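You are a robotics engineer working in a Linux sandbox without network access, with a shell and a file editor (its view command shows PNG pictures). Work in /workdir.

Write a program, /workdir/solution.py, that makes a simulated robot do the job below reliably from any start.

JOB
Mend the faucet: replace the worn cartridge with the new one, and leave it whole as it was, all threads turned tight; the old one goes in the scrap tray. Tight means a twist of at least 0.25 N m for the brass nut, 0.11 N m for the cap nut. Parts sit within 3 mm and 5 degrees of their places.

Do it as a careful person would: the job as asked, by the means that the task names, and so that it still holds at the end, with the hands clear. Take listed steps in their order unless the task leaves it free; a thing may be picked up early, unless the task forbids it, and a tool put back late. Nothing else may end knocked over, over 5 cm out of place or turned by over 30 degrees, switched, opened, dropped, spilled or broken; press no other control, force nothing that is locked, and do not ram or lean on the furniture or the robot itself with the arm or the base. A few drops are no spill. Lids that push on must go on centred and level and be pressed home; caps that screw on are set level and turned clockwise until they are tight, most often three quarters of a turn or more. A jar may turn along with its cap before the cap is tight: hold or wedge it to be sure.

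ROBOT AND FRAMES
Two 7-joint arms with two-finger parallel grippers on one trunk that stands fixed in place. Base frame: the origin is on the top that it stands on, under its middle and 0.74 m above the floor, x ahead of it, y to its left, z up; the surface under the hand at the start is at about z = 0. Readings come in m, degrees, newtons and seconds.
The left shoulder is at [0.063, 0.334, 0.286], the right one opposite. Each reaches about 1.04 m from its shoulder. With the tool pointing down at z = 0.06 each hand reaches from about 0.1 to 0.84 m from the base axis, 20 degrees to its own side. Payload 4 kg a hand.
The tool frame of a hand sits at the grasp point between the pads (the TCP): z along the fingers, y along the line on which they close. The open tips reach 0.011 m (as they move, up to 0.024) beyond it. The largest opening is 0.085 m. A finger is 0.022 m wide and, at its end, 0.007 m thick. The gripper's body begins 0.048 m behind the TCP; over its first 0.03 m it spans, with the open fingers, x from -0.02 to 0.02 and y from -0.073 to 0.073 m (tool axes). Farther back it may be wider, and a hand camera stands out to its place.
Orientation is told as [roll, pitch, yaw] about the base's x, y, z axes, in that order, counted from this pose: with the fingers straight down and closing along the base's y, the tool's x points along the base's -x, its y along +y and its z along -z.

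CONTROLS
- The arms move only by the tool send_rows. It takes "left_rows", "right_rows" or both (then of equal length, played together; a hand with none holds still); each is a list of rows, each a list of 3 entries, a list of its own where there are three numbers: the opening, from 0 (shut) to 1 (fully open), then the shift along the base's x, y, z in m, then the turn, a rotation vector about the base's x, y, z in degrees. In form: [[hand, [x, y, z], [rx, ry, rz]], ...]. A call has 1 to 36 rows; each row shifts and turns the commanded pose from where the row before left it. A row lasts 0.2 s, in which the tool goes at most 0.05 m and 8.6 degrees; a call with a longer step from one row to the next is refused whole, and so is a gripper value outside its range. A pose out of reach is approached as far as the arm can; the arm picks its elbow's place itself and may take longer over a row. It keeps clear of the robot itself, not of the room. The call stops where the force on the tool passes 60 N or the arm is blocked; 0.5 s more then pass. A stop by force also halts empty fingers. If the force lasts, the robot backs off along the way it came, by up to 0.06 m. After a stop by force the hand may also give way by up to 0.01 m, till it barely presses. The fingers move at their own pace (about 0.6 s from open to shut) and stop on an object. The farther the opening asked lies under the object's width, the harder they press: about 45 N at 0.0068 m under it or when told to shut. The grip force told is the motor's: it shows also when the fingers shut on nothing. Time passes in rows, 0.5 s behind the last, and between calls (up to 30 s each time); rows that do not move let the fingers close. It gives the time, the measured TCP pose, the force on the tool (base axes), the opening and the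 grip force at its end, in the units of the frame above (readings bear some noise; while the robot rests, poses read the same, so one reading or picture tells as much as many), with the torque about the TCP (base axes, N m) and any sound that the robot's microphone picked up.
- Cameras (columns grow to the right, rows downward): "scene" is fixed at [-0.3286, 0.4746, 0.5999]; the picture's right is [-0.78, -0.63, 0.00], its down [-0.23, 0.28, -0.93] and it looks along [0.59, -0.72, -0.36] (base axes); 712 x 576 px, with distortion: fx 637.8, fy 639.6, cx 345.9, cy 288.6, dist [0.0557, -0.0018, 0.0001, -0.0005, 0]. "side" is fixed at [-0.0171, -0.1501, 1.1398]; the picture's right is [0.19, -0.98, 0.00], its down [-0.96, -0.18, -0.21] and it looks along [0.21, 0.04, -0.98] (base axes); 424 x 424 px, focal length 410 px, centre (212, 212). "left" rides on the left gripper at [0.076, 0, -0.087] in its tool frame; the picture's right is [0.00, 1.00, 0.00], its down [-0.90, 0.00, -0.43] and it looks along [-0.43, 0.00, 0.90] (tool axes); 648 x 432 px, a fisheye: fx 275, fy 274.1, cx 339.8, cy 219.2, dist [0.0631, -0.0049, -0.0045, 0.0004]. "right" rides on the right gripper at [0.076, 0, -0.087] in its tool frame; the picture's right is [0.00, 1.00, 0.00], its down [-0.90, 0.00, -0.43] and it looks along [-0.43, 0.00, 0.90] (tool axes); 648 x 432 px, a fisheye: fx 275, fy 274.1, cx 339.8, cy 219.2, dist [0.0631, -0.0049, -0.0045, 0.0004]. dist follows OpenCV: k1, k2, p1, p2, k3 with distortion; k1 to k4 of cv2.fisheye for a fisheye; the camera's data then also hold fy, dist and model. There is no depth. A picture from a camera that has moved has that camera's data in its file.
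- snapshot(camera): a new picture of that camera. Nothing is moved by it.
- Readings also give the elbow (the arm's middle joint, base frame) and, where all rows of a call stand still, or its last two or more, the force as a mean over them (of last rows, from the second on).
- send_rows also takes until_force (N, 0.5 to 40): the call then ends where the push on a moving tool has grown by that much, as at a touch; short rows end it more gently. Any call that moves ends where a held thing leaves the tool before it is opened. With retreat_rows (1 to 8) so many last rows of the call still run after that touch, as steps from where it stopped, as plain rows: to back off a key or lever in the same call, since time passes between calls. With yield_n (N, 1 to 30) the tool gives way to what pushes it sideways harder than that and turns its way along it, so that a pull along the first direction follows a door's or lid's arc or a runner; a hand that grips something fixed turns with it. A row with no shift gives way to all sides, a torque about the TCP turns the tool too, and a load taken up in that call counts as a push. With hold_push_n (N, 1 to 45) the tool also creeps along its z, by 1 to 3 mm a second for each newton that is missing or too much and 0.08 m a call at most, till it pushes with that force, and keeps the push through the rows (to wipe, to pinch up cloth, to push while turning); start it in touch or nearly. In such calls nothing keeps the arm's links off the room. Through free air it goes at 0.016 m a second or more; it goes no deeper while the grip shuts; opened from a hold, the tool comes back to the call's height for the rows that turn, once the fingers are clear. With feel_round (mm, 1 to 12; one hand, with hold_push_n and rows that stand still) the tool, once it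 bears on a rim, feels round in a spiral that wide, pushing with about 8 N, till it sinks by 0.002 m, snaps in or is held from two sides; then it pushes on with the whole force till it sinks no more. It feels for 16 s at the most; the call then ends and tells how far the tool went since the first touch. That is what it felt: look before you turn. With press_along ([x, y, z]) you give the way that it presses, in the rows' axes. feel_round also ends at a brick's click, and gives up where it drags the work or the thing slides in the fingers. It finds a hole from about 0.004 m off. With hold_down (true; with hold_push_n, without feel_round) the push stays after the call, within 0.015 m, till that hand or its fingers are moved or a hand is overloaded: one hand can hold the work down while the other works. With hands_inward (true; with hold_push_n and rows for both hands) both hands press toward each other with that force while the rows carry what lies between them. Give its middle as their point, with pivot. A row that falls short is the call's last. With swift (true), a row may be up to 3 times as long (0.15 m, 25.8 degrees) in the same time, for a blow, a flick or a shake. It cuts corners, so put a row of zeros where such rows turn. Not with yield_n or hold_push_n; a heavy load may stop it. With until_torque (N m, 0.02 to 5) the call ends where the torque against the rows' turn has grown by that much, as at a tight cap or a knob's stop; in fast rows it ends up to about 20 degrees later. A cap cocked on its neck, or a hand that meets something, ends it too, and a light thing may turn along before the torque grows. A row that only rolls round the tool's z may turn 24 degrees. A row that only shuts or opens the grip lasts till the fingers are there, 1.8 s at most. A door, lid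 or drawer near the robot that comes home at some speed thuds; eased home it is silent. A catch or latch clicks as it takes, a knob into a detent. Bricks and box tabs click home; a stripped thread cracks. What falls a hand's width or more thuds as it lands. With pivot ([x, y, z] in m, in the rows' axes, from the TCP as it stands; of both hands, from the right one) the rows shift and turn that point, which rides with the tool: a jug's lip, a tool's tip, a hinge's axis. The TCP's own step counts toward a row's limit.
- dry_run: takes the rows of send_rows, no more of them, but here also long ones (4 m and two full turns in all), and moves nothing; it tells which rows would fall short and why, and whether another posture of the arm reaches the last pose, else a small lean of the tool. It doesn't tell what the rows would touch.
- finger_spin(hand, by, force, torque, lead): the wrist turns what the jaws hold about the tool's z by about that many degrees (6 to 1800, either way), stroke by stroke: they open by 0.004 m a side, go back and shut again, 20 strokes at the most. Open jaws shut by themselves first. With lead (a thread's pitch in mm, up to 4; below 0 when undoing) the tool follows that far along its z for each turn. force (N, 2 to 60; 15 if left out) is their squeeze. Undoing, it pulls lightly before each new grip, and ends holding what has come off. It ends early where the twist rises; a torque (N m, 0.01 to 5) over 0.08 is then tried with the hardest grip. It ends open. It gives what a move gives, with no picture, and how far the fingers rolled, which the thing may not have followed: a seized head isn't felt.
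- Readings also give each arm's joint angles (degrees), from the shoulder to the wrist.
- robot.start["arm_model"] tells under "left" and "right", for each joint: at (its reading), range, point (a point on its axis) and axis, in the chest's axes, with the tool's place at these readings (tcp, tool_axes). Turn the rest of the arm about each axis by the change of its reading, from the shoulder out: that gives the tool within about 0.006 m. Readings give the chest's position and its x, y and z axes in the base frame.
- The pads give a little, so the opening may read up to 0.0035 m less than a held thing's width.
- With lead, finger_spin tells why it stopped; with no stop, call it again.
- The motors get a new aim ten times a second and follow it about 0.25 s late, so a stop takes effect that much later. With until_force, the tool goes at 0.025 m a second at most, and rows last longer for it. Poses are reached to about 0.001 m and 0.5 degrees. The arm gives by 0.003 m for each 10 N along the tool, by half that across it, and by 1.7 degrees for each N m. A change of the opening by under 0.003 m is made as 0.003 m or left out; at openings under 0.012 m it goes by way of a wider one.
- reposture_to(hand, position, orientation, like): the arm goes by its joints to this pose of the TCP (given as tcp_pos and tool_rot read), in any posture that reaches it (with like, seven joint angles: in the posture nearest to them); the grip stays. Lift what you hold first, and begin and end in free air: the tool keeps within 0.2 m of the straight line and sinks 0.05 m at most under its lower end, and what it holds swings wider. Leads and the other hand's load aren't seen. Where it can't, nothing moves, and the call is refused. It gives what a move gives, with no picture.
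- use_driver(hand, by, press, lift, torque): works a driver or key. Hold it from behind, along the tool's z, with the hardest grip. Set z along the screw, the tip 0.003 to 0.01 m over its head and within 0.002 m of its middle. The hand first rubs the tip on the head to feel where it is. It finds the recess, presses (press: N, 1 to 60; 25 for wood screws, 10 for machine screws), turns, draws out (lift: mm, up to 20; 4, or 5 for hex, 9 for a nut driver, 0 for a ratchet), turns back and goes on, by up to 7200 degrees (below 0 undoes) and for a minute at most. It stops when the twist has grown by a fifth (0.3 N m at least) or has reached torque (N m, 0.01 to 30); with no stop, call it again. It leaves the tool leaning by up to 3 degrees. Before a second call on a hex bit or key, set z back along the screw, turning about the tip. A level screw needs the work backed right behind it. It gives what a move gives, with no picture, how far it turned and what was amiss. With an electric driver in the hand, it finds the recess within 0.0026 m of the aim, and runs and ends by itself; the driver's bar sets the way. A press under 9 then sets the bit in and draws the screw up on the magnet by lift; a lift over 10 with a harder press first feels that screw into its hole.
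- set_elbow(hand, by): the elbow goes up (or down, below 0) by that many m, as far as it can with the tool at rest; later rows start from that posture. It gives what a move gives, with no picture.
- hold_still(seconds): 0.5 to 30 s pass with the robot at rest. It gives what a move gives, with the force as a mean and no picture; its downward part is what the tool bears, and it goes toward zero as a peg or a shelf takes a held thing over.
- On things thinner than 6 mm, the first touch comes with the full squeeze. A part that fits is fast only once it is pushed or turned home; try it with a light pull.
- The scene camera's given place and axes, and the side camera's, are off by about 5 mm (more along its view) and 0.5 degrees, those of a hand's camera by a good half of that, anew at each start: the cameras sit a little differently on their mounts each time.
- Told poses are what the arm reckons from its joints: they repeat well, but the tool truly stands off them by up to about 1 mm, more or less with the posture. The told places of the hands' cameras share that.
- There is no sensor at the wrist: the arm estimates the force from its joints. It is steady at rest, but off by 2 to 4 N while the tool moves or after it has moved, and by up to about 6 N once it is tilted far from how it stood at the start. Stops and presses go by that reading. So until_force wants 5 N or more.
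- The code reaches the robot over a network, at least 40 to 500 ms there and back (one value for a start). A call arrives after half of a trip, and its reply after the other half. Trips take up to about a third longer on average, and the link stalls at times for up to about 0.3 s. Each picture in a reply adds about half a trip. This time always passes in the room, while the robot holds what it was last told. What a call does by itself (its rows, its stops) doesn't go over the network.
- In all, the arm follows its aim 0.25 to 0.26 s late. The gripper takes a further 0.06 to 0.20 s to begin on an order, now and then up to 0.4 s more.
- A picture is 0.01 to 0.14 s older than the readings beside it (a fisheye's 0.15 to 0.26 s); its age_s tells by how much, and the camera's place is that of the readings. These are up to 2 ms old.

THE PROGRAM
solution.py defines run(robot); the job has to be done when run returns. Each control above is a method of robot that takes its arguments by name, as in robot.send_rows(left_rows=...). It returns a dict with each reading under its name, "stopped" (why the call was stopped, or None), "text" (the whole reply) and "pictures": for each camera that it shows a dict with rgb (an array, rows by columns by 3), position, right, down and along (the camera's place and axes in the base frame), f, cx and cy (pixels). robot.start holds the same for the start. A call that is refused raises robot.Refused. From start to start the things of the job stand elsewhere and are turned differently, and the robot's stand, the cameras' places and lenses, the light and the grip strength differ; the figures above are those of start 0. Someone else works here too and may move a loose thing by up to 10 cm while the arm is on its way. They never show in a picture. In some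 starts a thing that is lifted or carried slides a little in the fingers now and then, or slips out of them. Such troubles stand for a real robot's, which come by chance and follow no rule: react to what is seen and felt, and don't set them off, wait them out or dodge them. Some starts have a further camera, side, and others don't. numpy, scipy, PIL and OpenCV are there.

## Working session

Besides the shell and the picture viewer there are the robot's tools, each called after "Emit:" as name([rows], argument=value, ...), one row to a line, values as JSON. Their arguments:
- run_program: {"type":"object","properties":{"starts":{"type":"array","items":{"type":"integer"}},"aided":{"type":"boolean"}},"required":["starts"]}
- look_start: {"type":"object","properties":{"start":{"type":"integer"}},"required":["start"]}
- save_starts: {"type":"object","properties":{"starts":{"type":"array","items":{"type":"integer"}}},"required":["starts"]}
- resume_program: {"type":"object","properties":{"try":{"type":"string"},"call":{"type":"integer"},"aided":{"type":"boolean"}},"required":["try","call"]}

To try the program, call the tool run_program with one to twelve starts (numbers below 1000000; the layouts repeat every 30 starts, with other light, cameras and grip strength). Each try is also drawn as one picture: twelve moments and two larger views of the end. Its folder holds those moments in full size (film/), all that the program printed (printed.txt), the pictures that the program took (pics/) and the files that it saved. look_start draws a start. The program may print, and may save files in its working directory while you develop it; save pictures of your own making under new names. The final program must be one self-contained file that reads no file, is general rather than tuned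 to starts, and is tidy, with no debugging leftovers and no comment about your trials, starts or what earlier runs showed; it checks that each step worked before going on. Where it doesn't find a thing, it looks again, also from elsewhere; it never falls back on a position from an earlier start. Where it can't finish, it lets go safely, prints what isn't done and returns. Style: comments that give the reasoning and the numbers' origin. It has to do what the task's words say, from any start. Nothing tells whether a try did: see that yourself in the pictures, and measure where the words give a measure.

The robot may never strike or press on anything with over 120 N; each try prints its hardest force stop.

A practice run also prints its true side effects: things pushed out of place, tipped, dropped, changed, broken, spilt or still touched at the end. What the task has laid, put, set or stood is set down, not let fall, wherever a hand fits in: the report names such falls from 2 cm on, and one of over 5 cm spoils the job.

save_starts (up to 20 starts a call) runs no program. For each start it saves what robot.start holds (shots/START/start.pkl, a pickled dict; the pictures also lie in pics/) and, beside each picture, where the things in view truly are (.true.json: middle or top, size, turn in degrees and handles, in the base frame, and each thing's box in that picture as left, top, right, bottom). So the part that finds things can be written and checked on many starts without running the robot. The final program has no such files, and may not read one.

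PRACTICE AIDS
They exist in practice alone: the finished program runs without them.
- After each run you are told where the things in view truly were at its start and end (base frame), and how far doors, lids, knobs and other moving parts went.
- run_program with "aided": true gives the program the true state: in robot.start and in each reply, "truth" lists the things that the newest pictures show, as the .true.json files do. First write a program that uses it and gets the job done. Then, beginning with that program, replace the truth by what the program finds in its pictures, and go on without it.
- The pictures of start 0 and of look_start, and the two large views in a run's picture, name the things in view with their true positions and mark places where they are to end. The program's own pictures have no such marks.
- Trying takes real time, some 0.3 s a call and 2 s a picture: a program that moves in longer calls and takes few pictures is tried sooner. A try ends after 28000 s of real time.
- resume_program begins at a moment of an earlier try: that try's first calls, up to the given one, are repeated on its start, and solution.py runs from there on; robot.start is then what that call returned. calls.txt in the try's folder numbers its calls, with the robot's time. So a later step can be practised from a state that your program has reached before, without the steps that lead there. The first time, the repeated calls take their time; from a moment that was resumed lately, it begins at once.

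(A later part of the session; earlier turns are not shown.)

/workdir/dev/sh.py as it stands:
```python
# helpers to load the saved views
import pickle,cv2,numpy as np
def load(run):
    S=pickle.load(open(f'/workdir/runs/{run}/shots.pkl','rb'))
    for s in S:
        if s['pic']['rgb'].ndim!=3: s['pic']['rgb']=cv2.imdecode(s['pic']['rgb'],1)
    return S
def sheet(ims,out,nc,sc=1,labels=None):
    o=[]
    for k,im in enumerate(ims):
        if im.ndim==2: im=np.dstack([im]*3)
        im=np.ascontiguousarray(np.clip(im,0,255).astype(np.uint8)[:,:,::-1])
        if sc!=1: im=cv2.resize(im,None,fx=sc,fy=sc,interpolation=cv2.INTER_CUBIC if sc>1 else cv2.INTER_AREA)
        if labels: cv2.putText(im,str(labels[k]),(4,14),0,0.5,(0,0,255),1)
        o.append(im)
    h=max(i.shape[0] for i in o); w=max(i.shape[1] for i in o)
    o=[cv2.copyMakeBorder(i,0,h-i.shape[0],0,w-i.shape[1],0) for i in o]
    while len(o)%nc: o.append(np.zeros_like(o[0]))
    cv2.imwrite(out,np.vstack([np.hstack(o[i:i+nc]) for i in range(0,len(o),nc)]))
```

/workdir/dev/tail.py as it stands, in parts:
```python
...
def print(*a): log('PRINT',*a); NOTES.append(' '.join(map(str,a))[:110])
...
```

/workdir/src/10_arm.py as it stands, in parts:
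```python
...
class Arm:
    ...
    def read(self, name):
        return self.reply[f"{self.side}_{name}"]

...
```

```bash
cd /workdir; for r in 018_start7 018_start2; do echo == $r; cat runs/$r/printed.txt; grep -v "^ *t \|SHOT\|CLOSE_ON\|CARRY\|LET_GO\|UNSCREW\|TAKE" runs/$r/log.txt | sed 's/^ *//' | cut -c1-175 | tail -n +6 | grep -v "^plan \|find_tray" ; done | head -150
```

```text
== 018_start7
t=1488 wall=4147 / | cap>180(0) | / | lev>90(0) | / | bra>0(None) | / | wor>90(None) | wor>90(None) | wor>90(None) | wor>0(None) | / | new>90(0) | new>90(0) | new>0(0)
find_blue [226.0, -100.0, 0.0] yaw 0.0 tilt 0.0 TRUE [0.217, -0.103] yaw 168.0 tilt 0 z [0.0, 0.1] (0.4s)
REMOVE cap nut
DROP cap nut [480.0, -170.0, 245.0]
PRINT cap nut: it slipped out of the fingers
SEARCH cap nut
find_loose cap nut [509.2, -200.7, 14.8] yaw -180.0 tilt 180.0 share 0.77 TRUE [0.325, -0.1] yaw -25.0 tilt 0 z [0.217, 0.232] views 1 lies 3 pts 12394 (0.7s)
EXAMINE cap nut
find_loose cap nut [509.4, -201.2, 14.8] yaw -180.0 tilt 180.0 share 0.61 TRUE [0.325, -0.1] yaw -25.0 tilt 0 z [0.217, 0.232] views 2 lies 3 pts 1225 (0.5s)
REMOVE cap nut
REMOVE lever
DROP lever [405.2, -183.0, 245.0]
PRINT lever: it slipped out of the fingers
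SEARCH lever
find_loose lever [147.8, -117.5, 20.0] yaw 166.6 tilt 90.0 share 0.79 TRUE [0.325, -0.062] yaw -90.0 tilt 0 z [0.163, 0.189] views 1 lies 5 pts 12956 (21.5s)
EXAMINE lever
find_loose lever [172.4, -117.6, 26.1] yaw 29.1 tilt 180.0 share 0.11 TRUE [0.325, -0.062] yaw -90.0 tilt 0 z [0.163, 0.189] views 2 lies 5 pts 841 (1.4s)
find_loose lever [366.7, -331.0, 24.0] yaw -151.4 tilt 90.0 share 0.50 TRUE [0.325, -0.062] yaw -90.0 tilt 0 z [0.163, 0.189] views 1 lies 5 pts 673 (3.7s)
EXAMINE lever
find_loose lever [373.0, -334.8, 24.0] yaw -153.3 tilt 90.0 share 0.37 TRUE [0.325, -0.062] yaw -90.0 tilt 0 z [0.163, 0.189] views 2 lies 5 pts 961 (6.4s)
find_loose lever [288.8, -41.1, 50.0] yaw 101.3 tilt 90.0 share 0.53 TRUE [0.325, -0.062] yaw -90.0 tilt 0 z [0.163, 0.189] views 1 lies 5 pts 1303 (6.7s)
EXAMINE lever
find_loose lever [340.7, -40.9, 50.0] yaw 89.2 tilt 90.0 share 0.45 TRUE [0.325, -0.062] yaw -90.0 tilt 0 z [0.163, 0.189] views 2 lies 5 pts 361 (3.6s)
find_loose lever [297.5, -570.5, 20.0] yaw -103.1 tilt 90.0 share 0.79 TRUE [0.325, -0.062] yaw -90.0 tilt 0 z [0.163, 0.189] views 1 lies 5 pts 12931 (19.4s)
EXAMINE lever
find_loose lever None share 0.00 TRUE [0.325, -0.062] yaw -90.0 tilt 0 z [0.163, 0.189] views 2 lies 5 pts 961 (0.0s)
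find_loose lever [269.1, -317.8, 24.0] yaw 28.9 tilt 90.0 share 0.60 TRUE [0.325, -0.062] yaw -90.0 tilt 0 z [0.163, 0.189] views 1 lies 5 pts 625 (3.7s)
EXAMINE lever
find_loose lever [269.6, -310.8, 24.0] yaw -66.0 tilt 90.0 share 0.26 TRUE [0.325, -0.062] yaw -90.0 tilt 0 z [0.163, 0.189] views 2 lies 5 pts 961 (5.3s)
find_loose lever [308.8, -147.0, 50.0] yaw -5.6 tilt 90.0 share 0.58 TRUE [0.325, -0.062] yaw -90.0 tilt 0 z [0.163, 0.189] views 1 lies 5 pts 1243 (4.2s)
EXAMINE lever
find_loose lever [282.5, -156.4, 50.0] yaw -5.0 tilt 90.0 share 0.25 TRUE [0.325, -0.062] yaw -90.0 tilt 0 z [0.163, 0.189] views 2 lies 5 pts 529 (5.3s)
find_loose lever [18.9, -265.2, 20.0] yaw 155.5 tilt 90.0 share 0.96 TRUE [0.325, -0.062] yaw -90.0 tilt 0 z [0.163, 0.189] views 1 lies 5 pts 14712 (16.7s)
EXAMINE lever
find_loose lever [45.0, -255.5, 26.1] yaw -27.8 tilt 180.0 share 0.18 TRUE [0.325, -0.062] yaw -90.0 tilt 0 z [0.163, 0.189] views 2 lies 5 pts 289 (1.8s)
find_loose lever [296.8, -366.2, 24.0] yaw 21.1 tilt 90.0 share 0.48 TRUE [0.325, -0.062] yaw -90.0 tilt 0 z [0.163, 0.189] views 1 lies 5 pts 565 (3.7s)
EXAMINE lever
find_loose lever [287.8, -373.6, 24.0] yaw 23.5 tilt 90.0 share 0.38 TRUE [0.325, -0.062] yaw -90.0 tilt 0 z [0.163, 0.189] views 2 lies 5 pts 961 (7.1s)
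find_loose lever [377.6, -160.1, 50.0] yaw 87.2 tilt 90.0 share 0.60 TRUE [0.325, -0.062] yaw -90.0 tilt 0 z [0.163, 0.189] views 1 lies 5 pts 108 (2.4s)
EXAMINE lever
find_loose lever [376.4, -144.1, 50.0] yaw 85.5 tilt 90.0 share 0.27 TRUE [0.325, -0.062] yaw -90.0 tilt 0 z [0.163, 0.189] views 2 lies 5 pts 729 (5.1s)
find_loose lever [288.3, -196.1, 20.0] yaw 2.0 tilt 90.0 share 0.58 TRUE [0.325, -0.062] yaw -90.0 tilt 0 z [0.163, 0.189] views 1 lies 5 pts 14045 (25.1s)
EXAMINE lever
find_loose lever [275.1, -175.5, 3.8] yaw 5.2 tilt 11.0 share 0.20 TRUE [0.325, -0.062] yaw -90.0 tilt 0 z [0.163, 0.189] views 2 lies 5 pts 961 (6.6s)
find_loose lever [341.7, -278.2, 24.0] yaw -156.6 tilt 90.0 share 0.48 TRUE [0.325, -0.062] yaw -90.0 tilt 0 z [0.163, 0.189] views 1 lies 5 pts 520 (4.2s)
EXAMINE lever
find_loose lever [353.3, -262.3, 7.8] yaw -60.0 tilt 11.0 share 0.26 TRUE [0.325, -0.062] yaw -90.0 tilt 0 z [0.163, 0.189] views 2 lies 5 pts 961 (6.2s)
find_loose lever [377.1, -122.8, 50.0] yaw 87.3 tilt 90.0 share 0.62 TRUE [0.325, -0.062] yaw -90.0 tilt 0 z [0.163, 0.189] views 1 lies 5 pts 1279 (9.2s)
EXAMINE lever
find_loose lever [379.9, -105.1, 20.0] yaw 92.8 tilt 90.0 share 0.32 TRUE [0.325, -0.062] yaw -90.0 tilt 0 z [0.163, 0.189] views 2 lies 5 pts 529 (6.1s)
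find_loose lever [19.3, 304.9, 20.0] yaw 155.5 tilt 90.0 share 0.96 TRUE [0.325, -0.062] yaw -90.0 tilt 0 z [0.163, 0.189] views 1 lies 5 pts 13823 (19.1s)
EXAMINE lever
find_loose lever [39.4, 317.0, 20.0] yaw 156.5 tilt 90.0 share 0.27 TRUE [0.325, -0.062] yaw -90.0 tilt 0 z [0.163, 0.189] views 2 lies 5 pts 361 (2.2s)
find_loose lever [370.6, -17.3, 50.0] yaw -84.0 tilt 90.0 share 0.56 TRUE [0.325, -0.062] yaw -90.0 tilt 0 z [0.163, 0.189] views 1 lies 5 pts 1218 (8.6s)
EXAMINE lever
find_loose lever [379.6, -19.6, 50.0] yaw -86.5 tilt 90.0 share 0.36 TRUE [0.325, -0.062] yaw -90.0 tilt 0 z [0.163, 0.189] views 2 lies 5 pts 529 (6.0s)
find_loose lever [489.9, -226.8, 20.0] yaw -58.3 tilt 90.0 share 0.64 TRUE [0.325, -0.062] yaw -90.0 tilt 0 z [0.163, 0.189] views 1 lies 5 pts 14421 (20.3s)
EXAMINE lever
find_loose lever [499.4, -217.9, 26.1] yaw 1.0 tilt 180.0 share 0.11 TRUE [0.325, -0.062] yaw -90.0 tilt 0 z [0.163, 0.189] views 2 lies 5 pts 888 (1.1s)
find_loose lever [278.6, -59.5, 50.0] yaw -91.9 tilt 90.0 share 0.61 TRUE [0.325, -0.062] yaw -90.0 tilt 0 z [0.163, 0.189] views 1 lies 5 pts 1151 (7.4s)
EXAMINE lever
find_loose lever [247.0, -63.3, 50.0] yaw -94.8 tilt 90.0 share 0.27 TRUE [0.325, -0.062] yaw -90.0 tilt 0 z [0.163, 0.189] views 2 lies 5 pts 522 (5.9s)
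find_loose lever [228.7, -123.8, 20.0] yaw 87.8 tilt 90.0 share 0.66 TRUE [0.325, -0.062] yaw -90.0 tilt 0 z [0.163, 0.189] views 1 lies 5 pts 14377 (24.1s)
EXAMINE lever
find_loose lever [272.8, -140.7, 50.0] yaw 89.6 tilt 90.0 share 0.26 TRUE [0.325, -0.062] yaw -90.0 tilt 0 z [0.163, 0.189] views 2 lies 5 pts 491 (6.1s)
find_loose lever [362.7, -266.0, 24.0] yaw -51.1 tilt 90.0 share 0.49 TRUE [0.325, -0.062] yaw -90.0 tilt 0 z [0.163, 0.189] views 1 lies 5 pts 460 (4.7s)
EXAMINE lever
find_loose lever [317.7, -235.3, 20.0] yaw -150.5 tilt 90.0 share 0.30 TRUE [0.325, -0.062] yaw -90.0 tilt 0 z [0.163, 0.189] views 2 lies 5 pts 961 (4.4s)
find_loose lever [353.3, 28.9, 50.0] yaw -95.2 tilt 90.0 share 0.56 TRUE [0.325, -0.062] yaw -90.0 tilt 0 z [0.163, 0.189] views 1 lies 5 pts 1114 (7.9s)
EXAMINE lever
find_loose lever [300.4, 25.3, 50.0] yaw -90.9 tilt 90.0 share 0.41 TRUE [0.325, -0.062] yaw -90.0 tilt 0 z [0.163, 0.189] views 2 lies 5 pts 529 (4.6s)
find_loose lever [2.4, -661.4, 20.0] yaw -152.1 tilt 90.0 share 0.59 TRUE [0.325, -0.062] yaw -90.0 tilt 0 z [0.163, 0.189] views 1 lies 5 pts 14769 (24.2s)
EXAMINE lever
find_loose lever [-22.7, -672.4, 20.0] yaw 97.2 tilt 90.0 share 0.47 TRUE [0.325, -0.062] yaw -90.0 tilt 0 z [0.163, 0.189] views 2 lies 5 pts 225 (1.7s)
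REMOVE lever
REMOVE dome
find_in_hand dome d [0.2, 0.0, 0.0] [-0.0, -0.1, 0.0] share 0.85 [450.4, -270.6, 221.0] yaw 60.0 tilt 0.4 TRUE [0.325, -0.1] yaw -90.0 tilt 0 z [0.129, 0.161] (0.1s)
PUT_DOWN
find_loose dome [449.3, -269.6, 0.0] yaw 0.0 tilt 0.0 share 0.95 TRUE [0.325, -0.1] yaw -90.0 tilt 0 z [0.129, 0.161] views 1 lies 1 pts 529 (0.1s)
REMOVE brass nut
DROP brass nut [325.0, -99.9, 245.0]
PRINT brass nut: it slipped out of the fingers
SEARCH brass nut
find_on_faucet brass nut [326.2, -99.0, 138.0] yaw 89.6 tilt 0.0 share 0.59  (0.1s)
REMOVE brass nut
find_in_hand brass nut d [1.2, -0.0, 5.4] [-0.0, -1.2, 0.0] share 0.64 [430.0, -418.6, 215.5] yaw -44.8 tilt 1.3  (0.1s)
PUT_DOWN
find_loose brass nut [430.5, -418.6, 0.0] yaw 0.0 tilt 0.0 share 0.79  views 1 lies 1 pts 529 (0.1s)
SCRAP worn cartridge
DROP worn cartridge [343.2, -217.9, 245.0]
PRINT worn cartridge: it slipped out of the fingers
SEARCH worn cartridge
find_loose worn cartridge [20.0, -155.1, 17.2] yaw -112.1 tilt 90.0 share 0.68  views 1 lies 2 pts 15216 (3.3s)
EXAMINE worn cartridge
find_loose worn cartridge None share 0.00  views 2 lies 2 pts 361 (0.1s)
find_loose worn cartridge [382.5, -293.2, 21.2] yaw 1.6 tilt 90.0 share 0.33  views 1 lies 2 pts 678 (0.9s)
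find_loose worn cartridge [279.4, -41.0, 47.2] yaw -151.2 tilt 90.0 share 0.42  views 1 lies 2 pts 932 (1.1s)
EXAMINE worn cartridge
find_loose worn cartridge [273.1, -6.5, 47.2] yaw -174.4 tilt 90.0 share 0.31  views 2 lies 2 pts 441 (1.1s)
find_loose worn cartridge [444.1, -193.0, 17.2] yaw 59.7 tilt 90.0 share 0.54  views 1 lies 2 pts 15162 (4.2s)
EXAMINE worn cartridge
find_loose worn cartridge [444.3, -194.3, 17.2] yaw 58.6 tilt 90.0 share 0.54  views 2 lies 2 pts 625 (0.7s)
SCRAP worn cartridge
TURN_OVER worn cartridge
plan_turn worn cartridge w 0.0344 tilts 6 6 end [502.0, -110.0, 17.2] yaw 45.0 tilt 90.0 (0.0s)
SEARCH worn cartridge
find_loose worn cartridge [502.9, -109.8, 17.2] yaw 44.7 tilt 90.0 share 0.57  views 1 lies 2 pts 11955 (4.1s)
EXAMINE worn cartridge
find_loose worn cartridge [502.4, -109.7, 17.2] yaw 45.1 tilt 90.0 share 0.54  views 2 lies 2 pts 625 (0.6s)
TURN_OVER worn cartridge
plan_turn worn cartridge w 0.0344 tilts 6 6 end [502.0, -110.0, 17.2] yaw 59.5 tilt 90.0 (0.0s)
SEARCH worn cartridge
find_loose worn cartridge [501.1, -109.6, 17.2] yaw 60.1 tilt 90.0 share 0.58  views 1 lies 2 pts 11903 (3.7s)
EXAMINE worn cartridge
find_loose worn cartridge [501.4, -111.1, 17.2] yaw 59.8 tilt 90.0 share 0.51  views 2 lies 2 pts 625 (0.5s)
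TURN_OVER worn cartridge
plan_turn worn cartridge w 0.0344 tilts 30 50 end [483.8, -110.0, 3.0] yaw 120.0 tilt 10.0 (0.1s)
SEARCH worn cartridge
find_loose worn cartridge [481.6, -104.3, 0.0] yaw 0.0 tilt 0.0 share 0.74  views 1 lies 2 pts 12019 (3.4s)
EXAMINE worn cartridge
find_loose worn cartridge [481.5, -104.7, 0.0] yaw -0.0 tilt 0.0 share 0.66  views 2 lies 2 pts 529 (0.4s)
find_loose worn cartridge [481.2, -104.2, 0.0] yaw -0.0 tilt 0.0 share 0.64  views 1 lies 1 pts 4134 (0.2s)
find_loose worn cartridge [481.5, -104.5, 0.0] yaw -0.0 tilt 0.0 share 0.69  views 1 lies 1 pts 289 (0.1s)
find_in_hand worn cartridge d [-0.1, 0.0, 1.3] [0.0, 0.3, 0.0] share 0.64 [318.7, -320.2, 171.8] yaw -81.0 tilt 0.3  (0.1s)
find_in_hand worn cartridge d [-0.2, 0.0, 0.3] [-0.0, 0.1, -0.0] share 0.75 [326.4, -336.4, 172.0] yaw -78.1 tilt 0.2  (0.1s)
PUT_DOWN
find_loose worn cartridge [326.9, -336.8, 4.0] yaw -0.0 tilt 0.0 share 0.75  views 1 lies 1 pts 289 (0.1s)
FIT new cartridge
find_loose new cartridge [217.0, -103.4, 0.0] yaw -0.0 tilt 0.0 share 0.79 TRUE [0.217, -0.103] yaw 168.0 tilt 0 z [0.0, 0.1] views 1 lies 1 pts 4396 (0.1s)
find_loose new cartridge [216.8, -103.1, 0.0] yaw -0.0 tilt 0.0 share 0.81 TRUE [0.217, -0.103] yaw 168.0 tilt 0 z [0.0, 0.1] views 1 lies 1 pts 289 (0.1s)
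SET_ON new cartridge
DROP new cartridge [287.3, -96.7, 245.0]
PRINT new cartridge: it slipped out of the fingers
SEARCH new cartridge
find_on_faucet new cartridge [325.2, -100.0, 98.0] yaw 89.6 tilt 0.0 share 0.40 TRUE [0.217, -0.103] yaw 168.0 tilt 0 z [0.0, 0.1] (0.1s)
find_loose new cartridge [214.0, -150.8, 17.2] yaw -20.7 tilt 90.0 share 0.69 TRUE [0.217, -0.103] yaw 168.0 tilt 0 z [0.0, 0.1] views 1 lies 2 pts 14131 (0.4s)
EXAMINE new cartridge
find_loose new cartridge [215.4, -151.7, 17.2] yaw -20.8 tilt 90.0 share 0.64 TRUE [0.217, -0.103] yaw 168.0 tilt 0 z [0.0, 0.1] views 2 lies 2 pts 625 (0.5s)
FIT new cartridge
TURN_OVER new cartridge
plan_turn new cartridge w 0.0344 tilts 18 18 end [502.0, -110.0, 17.2] yaw 135.3 tilt 90.0 (0.0s)
SEARCH new cartridge
find_loose new cartridge [502.5, -109.0, 17.2] yaw 135.5 tilt 90.0 share 0.66 TRUE [0.217, -0.103] yaw 168.0 tilt 0 z [0.0, 0.1] views 1 lies 2 pts 11938 (0.4s)
EXAMINE new cartridge
find_loose new cartridge [503.7, -109.2, 17.2] yaw 134.3 tilt 90.0 share 0.62 TRUE [0.217, -0.103] yaw 168.0 tilt 0 z [0.0, 0.1] views 2 lies 2 pts 625 (0.5s)
TURN_OVER new cartridge
plan_turn new cartridge w 0.0344 tilts 6 74 end [483.8, -110.0, 3.9] yaw 105.0 tilt 10.0 (0.1s)
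SEARCH new cartridge
find_loose new cartridge [484.5, -112.6, 0.0] yaw -0.0 tilt 0.0 share 0.72 TRUE [0.217, -0.103] yaw 168.0 tilt 0 z [0.0, 0.1] views 1 lies 2 pts 12057 (0.2s)
```

View /workdir/runs/018_start7/film.png

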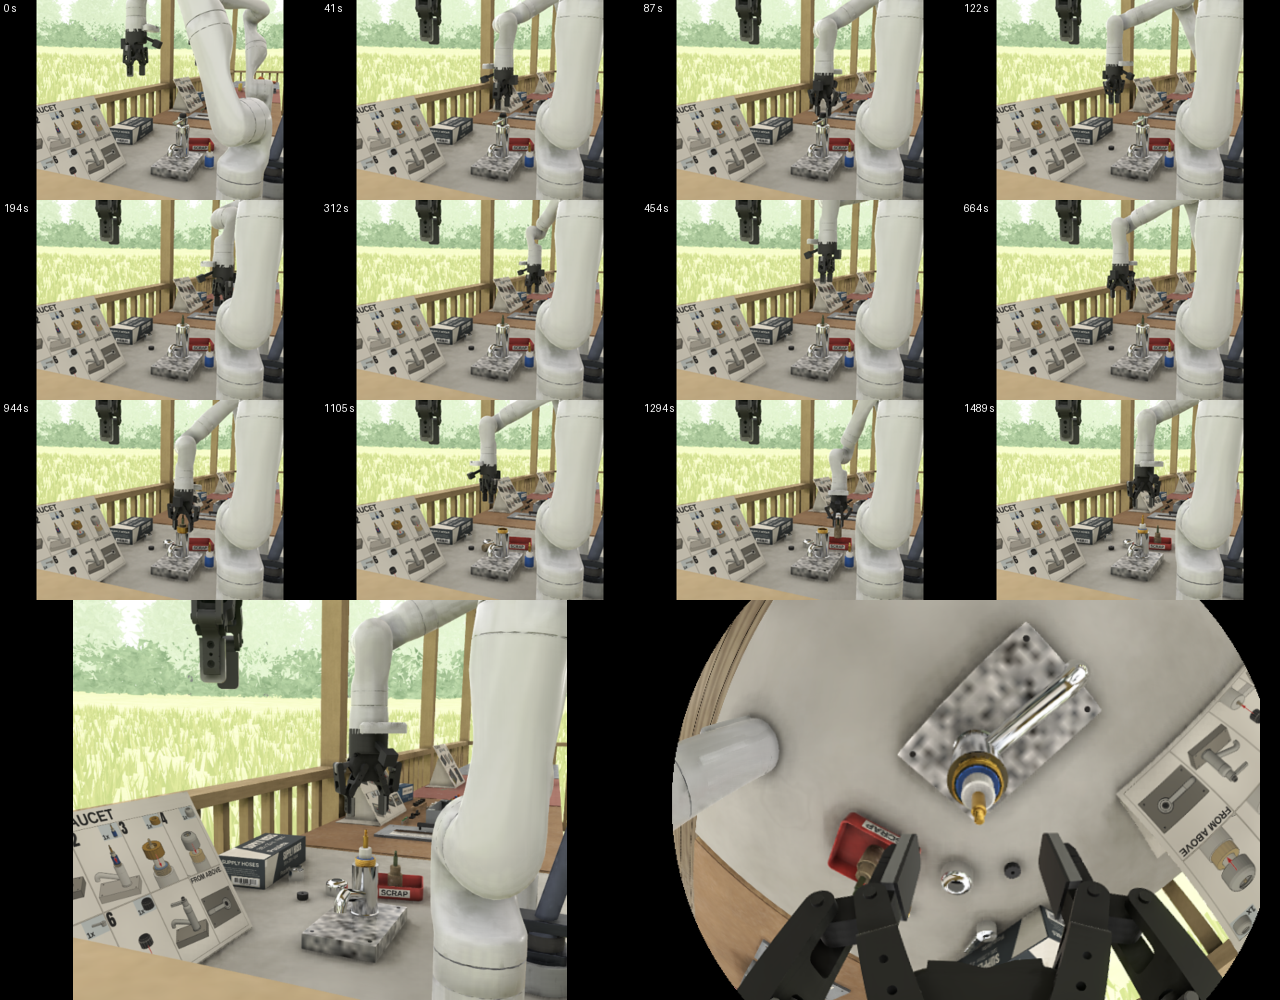

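```bash
cd /workdir; grep -v "^ *t \|SHOT\|CLOSE_ON\|CARRY\|LET_GO\|UNSCREW\|TAKE" runs/018_start2/log.txt | sed 's/^ *//' | cut -c1-165 | grep -v "^plan \|find_tray\|find_in_hand" | sed -n '9,60p'; grep -n -B6 "came down" runs/018_start2/log.txt | cut -c1-200; python - <<'E'
exec(open('/workdir/dev/v1.py').read())
S=load('018_start7'); ks=[i for i,s in enumerate(S) if s['part']=='lever' and s['tool'][2,3]>0.3]
print(len(S),ks); sheet([S[k]['pic']['rgb'] for k in ks[:4]],'/workdir/tmp/a.png',2,1,ks)
E
```

```text
REMOVE lever
PUT_DOWN
find_loose lever [490.0, -249.6, 0.0] yaw 75.1 tilt 0.0 share 0.80 TRUE [0.499, -0.214] yaw -104.0 tilt 0 z [0.0, 0.026] views 1 lies 2 pts 529 (1.3s)
REMOVE dome
DROP dome [290.0, 130.8, 245.1]
PRINT dome: it slipped out of the fingers
SEARCH dome
find_loose dome [259.3, 128.3, 0.0] yaw 0.0 tilt 0.0 share 0.71 TRUE [0.259, 0.129] yaw -63.0 tilt 0 z [0.0, 0.032] views 1 lies 2 pts 15001 (0.3s)
EXAMINE dome
find_loose dome [258.2, 129.1, 0.0] yaw 0.0 tilt 0.0 share 0.84 TRUE [0.259, 0.129] yaw -63.0 tilt 0 z [0.0, 0.032] views 2 lies 2 pts 841 (0.2s)
REMOVE dome
REMOVE brass nut
DROP brass nut [375.0, -147.8, 244.9]
PRINT brass nut: it slipped out of the fingers
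SEARCH brass nut
find_loose brass nut [233.9, -33.5, 0.0] yaw -0.0 tilt 0.0 share 0.46 TRUE [0.376, -0.146] yaw -32.0 tilt 0 z [0.03, 0.048] views 1 lies 3 pts 11442 (0.4s)
EXAMINE brass nut
find_loose brass nut None share 0.00 TRUE [0.376, -0.146] yaw -32.0 tilt 0 z [0.03, 0.048] views 2 lies 3 pts 961 (0.0s)
find_loose brass nut None share 0.00 TRUE [0.376, -0.146] yaw -32.0 tilt 0 z [0.03, 0.048] views 1 lies 3 pts 644 (0.0s)
find_loose brass nut [376.1, -146.8, 30.0] yaw 0.0 tilt 0.0 share 0.84 TRUE [0.376, -0.146] yaw -32.0 tilt 0 z [0.03, 0.048] views 1 lies 3 pts 1196 (0.3s)
EXAMINE brass nut
find_loose brass nut [376.0, -145.7, 30.0] yaw 0.0 tilt 0.0 share 0.77 TRUE [0.376, -0.146] yaw -32.0 tilt 0 z [0.03, 0.048] views 2 lies 3 pts 529 (0.6s)
REMOVE brass nut
SCRAP worn cartridge
DROP worn cartridge [364.4, -291.8, 245.0]
PRINT worn cartridge: it slipped out of the fingers
SEARCH worn cartridge
find_loose worn cartridge [455.0, -106.9, 0.0] yaw 0.0 tilt 0.0 share 0.43 TRUE [0.365, -0.373] yaw -134.0 tilt 0 z [0.004, 0.104] views 1 lies 2 pts 13999 (2.9s)
EXAMINE worn cartridge
find_loose worn cartridge [459.2, -88.4, 0.0] yaw -0.0 tilt 0.0 share 0.36 TRUE [0.365, -0.373] yaw -134.0 tilt 0 z [0.004, 0.104] views 2 lies 2 pts 354 (0.4s)
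find_loose worn cartridge [364.4, -373.7, 4.0] yaw -0.0 tilt 0.0 share 0.67 TRUE [0.365, -0.373] yaw -134.0 tilt 0 z [0.004, 0.104] views 1 lies 2 pts 621 (0.5s)
EXAMINE worn cartridge
find_loose worn cartridge [365.2, -372.9, 4.0] yaw -0.0 tilt 0.0 share 0.66 TRUE [0.365, -0.373] yaw -134.0 tilt 0 z [0.004, 0.104] views 2 lies 2 pts 529 (0.9s)
SCRAP worn cartridge
find_loose worn cartridge [365.3, -373.3, 4.0] yaw -0.0 tilt 0.0 share 0.71 TRUE [0.365, -0.373] yaw -134.0 tilt 0 z [0.004, 0.104] views 1 lies 1 pts 4126 (0.1s)
find_loose worn cartridge [365.1, -373.1, 4.0] yaw -0.0 tilt 0.0 share 0.81 TRUE [0.365, -0.373] yaw -134.0 tilt 0 z [0.004, 0.104] views 1 lies 1 pts 289 (0.1s)
PUT_DOWN
find_loose worn cartridge [358.8, -328.3, 4.0] yaw -0.0 tilt 0.0 share 0.76 TRUE [0.358, -0.328] yaw -119.0 tilt 0 z [0.004, 0.104] views 1 lies 1 pts 289 (0.1s)
FIT new cartridge
find_loose new cartridge [457.0, -93.9, 0.0] yaw -0.0 tilt 0.0 share 0.78 TRUE [0.457, -0.095] yaw 6.0 tilt 0 z [0.0, 0.1] views 1 lies 1 pts 4074 (0.2s)
find_loose new cartridge [456.3, -94.4, 0.0] yaw -0.0 tilt 0.0 share 0.84 TRUE [0.457, -0.095] yaw 6.0 tilt 0 z [0.0, 0.1] views 1 lies 1 pts 289 (0.1s)
SET_ON new cartridge
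DROP new cartridge [389.0, -92.2, 245.0]
PRINT new cartridge: it slipped out of the fingers
SEARCH new cartridge
find_on_faucet new cartridge [326.1, -98.9, 99.0] yaw 89.8 tilt 0.0 share 0.42 TRUE [0.523, 0.063] yaw -176.0 tilt 90 z [-0.005, 0.04] (0.1s)
find_loose new cartridge None share 0.00 TRUE [0.523, 0.063] yaw -176.0 tilt 90 z [-0.005, 0.04] views 1 lies 2 pts 13458 (0.2s)
find_loose new cartridge None share 0.00 TRUE [0.523, 0.063] yaw -176.0 tilt 90 z [-0.005, 0.04] views 1 lies 2 pts 562 (0.0s)
find_loose new cartridge None share 0.00 TRUE [0.523, 0.063] yaw -176.0 tilt 90 z [-0.005, 0.04] views 1 lies 2 pts 1292 (0.0s)
find_loose new cartridge [527.6, 15.9, 17.2] yaw -85.9 tilt 90.0 share 0.60 TRUE [0.523, 0.063] yaw -176.0 tilt 90 z [-0.005, 0.04] views 1 lies 2 pts 13454 (0.4s)
EXAMINE new cartridge
find_loose new cartridge [525.9, 14.9, 17.2] yaw -86.4 tilt 90.0 share 0.63 TRUE [0.523, 0.063] yaw -176.0 tilt 90 z [-0.005, 0.04] views 2 lies 2 pts 284 (1.0s)
303-   t 444.3 [524.6, 22.5, 359.7] e [-0.8, -0.0, -0.3] [-0.1, -0.2, 93.6] F [1.3, 0.1, 1.1] Tz -0.07 op 0.054 g 0.0 j [45, 41, 24, 38, -16, 103, -116] 
304-   t 446.5 [524.5, 22.5, 360.2] e [-0.9, -0.0, 0.2] [-0.2, -54.0, 93.8] F [1.5, -2.9, 1.4] Tz -0.07 op 0.054 g 0.0 j [18, 28, 9, 84, -62, 74, -75] 
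305-   t 447.9 [524.9, 21.8, 245.1] e [-0.5, -0.7, 0.1] [-0.1, -54.0, 93.8] F [2.8, -2.7, 1.9] Tz 0.04 op 0.054 g 0.2 j [16, 36, 6, 93, -67, 65, -58] 
306-   t 449.9 [524.7, 22.2, 77.4] e [-0.7, -0.3, -0.2] [-0.1, -53.9, 93.8] F [2.0, -0.2, 0.3] Tz 0.1 op 0.054 g 0.1 j [14, 54, 3, 98, -79, 57, -35] 
307-   CLOSE_ON new cartridge
308-    t 452.8 [524.0, 21.9, 30.2] e [-1.4, -0.6, 2.6] [-0.5, -53.8, 93.9] F [3.6, -2.0, 1.8] Tz 0.22 op 0.054 g 0.0 j [13, 59, 2, 97, -82, 55, -29] r11: TOUCH
309:PRINT new cartridge: the fingers came down on something
105 [12, 19, 26, 33, 40, 45, 50, 57]
```

View /workdir/tmp/a.png

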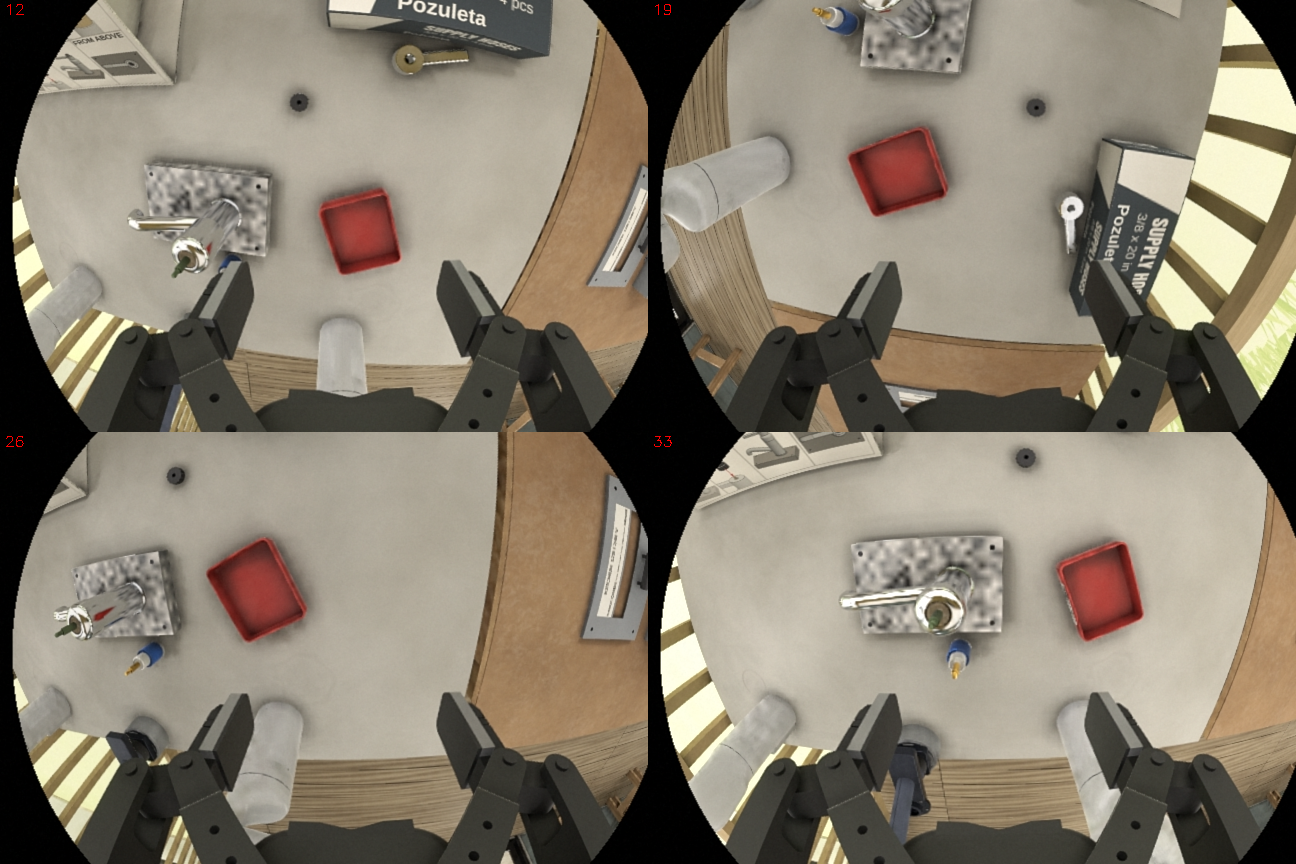

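```bash
cd /workdir; ls; ls src dev bak runs | head -120; wc -l src/*.py
```

```text
__pycache__
bak
dev
pics
runs
shots
solution.py
src
start0
tmp
bak:
solution_016.py
src_014

dev:
build.sh
drop.py
drop2.py
e1.py
e10.py
e2.py
e3.py
e4.py
e5.py
e6.py
e7.py
e8.py
e9.py
fake.py
ih.py
job0.py
lib0.py
mont.py
pr.sh
sh.py
shapes.py
short.sh
stat.py
t_cal.py
t_cal2.py
t_dome.py
t_fake.py
t_geo.py
t_geo2.py
t_geo3.py
t_hand.py
t_inhand.py
t_lie.py
t_lie2.py
t_lie3.py
t_lie4.py
t_map.py
t_neg.py
t_noise.py
t_pad.py
t_part.py
t_reg.py
t_slab.py
t_survey.py
tail.py
v0.py
v1.py

runs:
003_start7
004_start7
005_start7
006_start7
007_start7
008_start7
009_start2
009_start7
010_start0
010_start1
010_start10
010_start14
010_start18
010_start20
010_start22
010_start26
010_start3
010_start4
010_start6
010_start8
011_start1
011_start22
011_start4
011_start6
012_start30
012_start31
012_start34
012_start38
012_start39
012_start43
012_start44
012_start48
012_start50
012_start52
012_start53
012_start56
013_start38
014_start62
014_start63
014_start65
014_start66
014_start67
014_start69
014_start70
014_start71
014_start72
014_start75
014_start76
014_start77
015_start0
015_start11
015_start12
015_start13
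015_start17
015_start19
015_start2
015_start3
015_start5
015_start7
015_start8
015_start9
016_start90
016_start91
016_start92
016_start93
016_start94
   19 src/00_head.py
  292 src/10_arm.py
  261 src/20_sight.py
  124 src/30_parts.py
  199 src/35_find.py
  144 src/40_bench.py
  582 src/50_job.py
 1621 total
```

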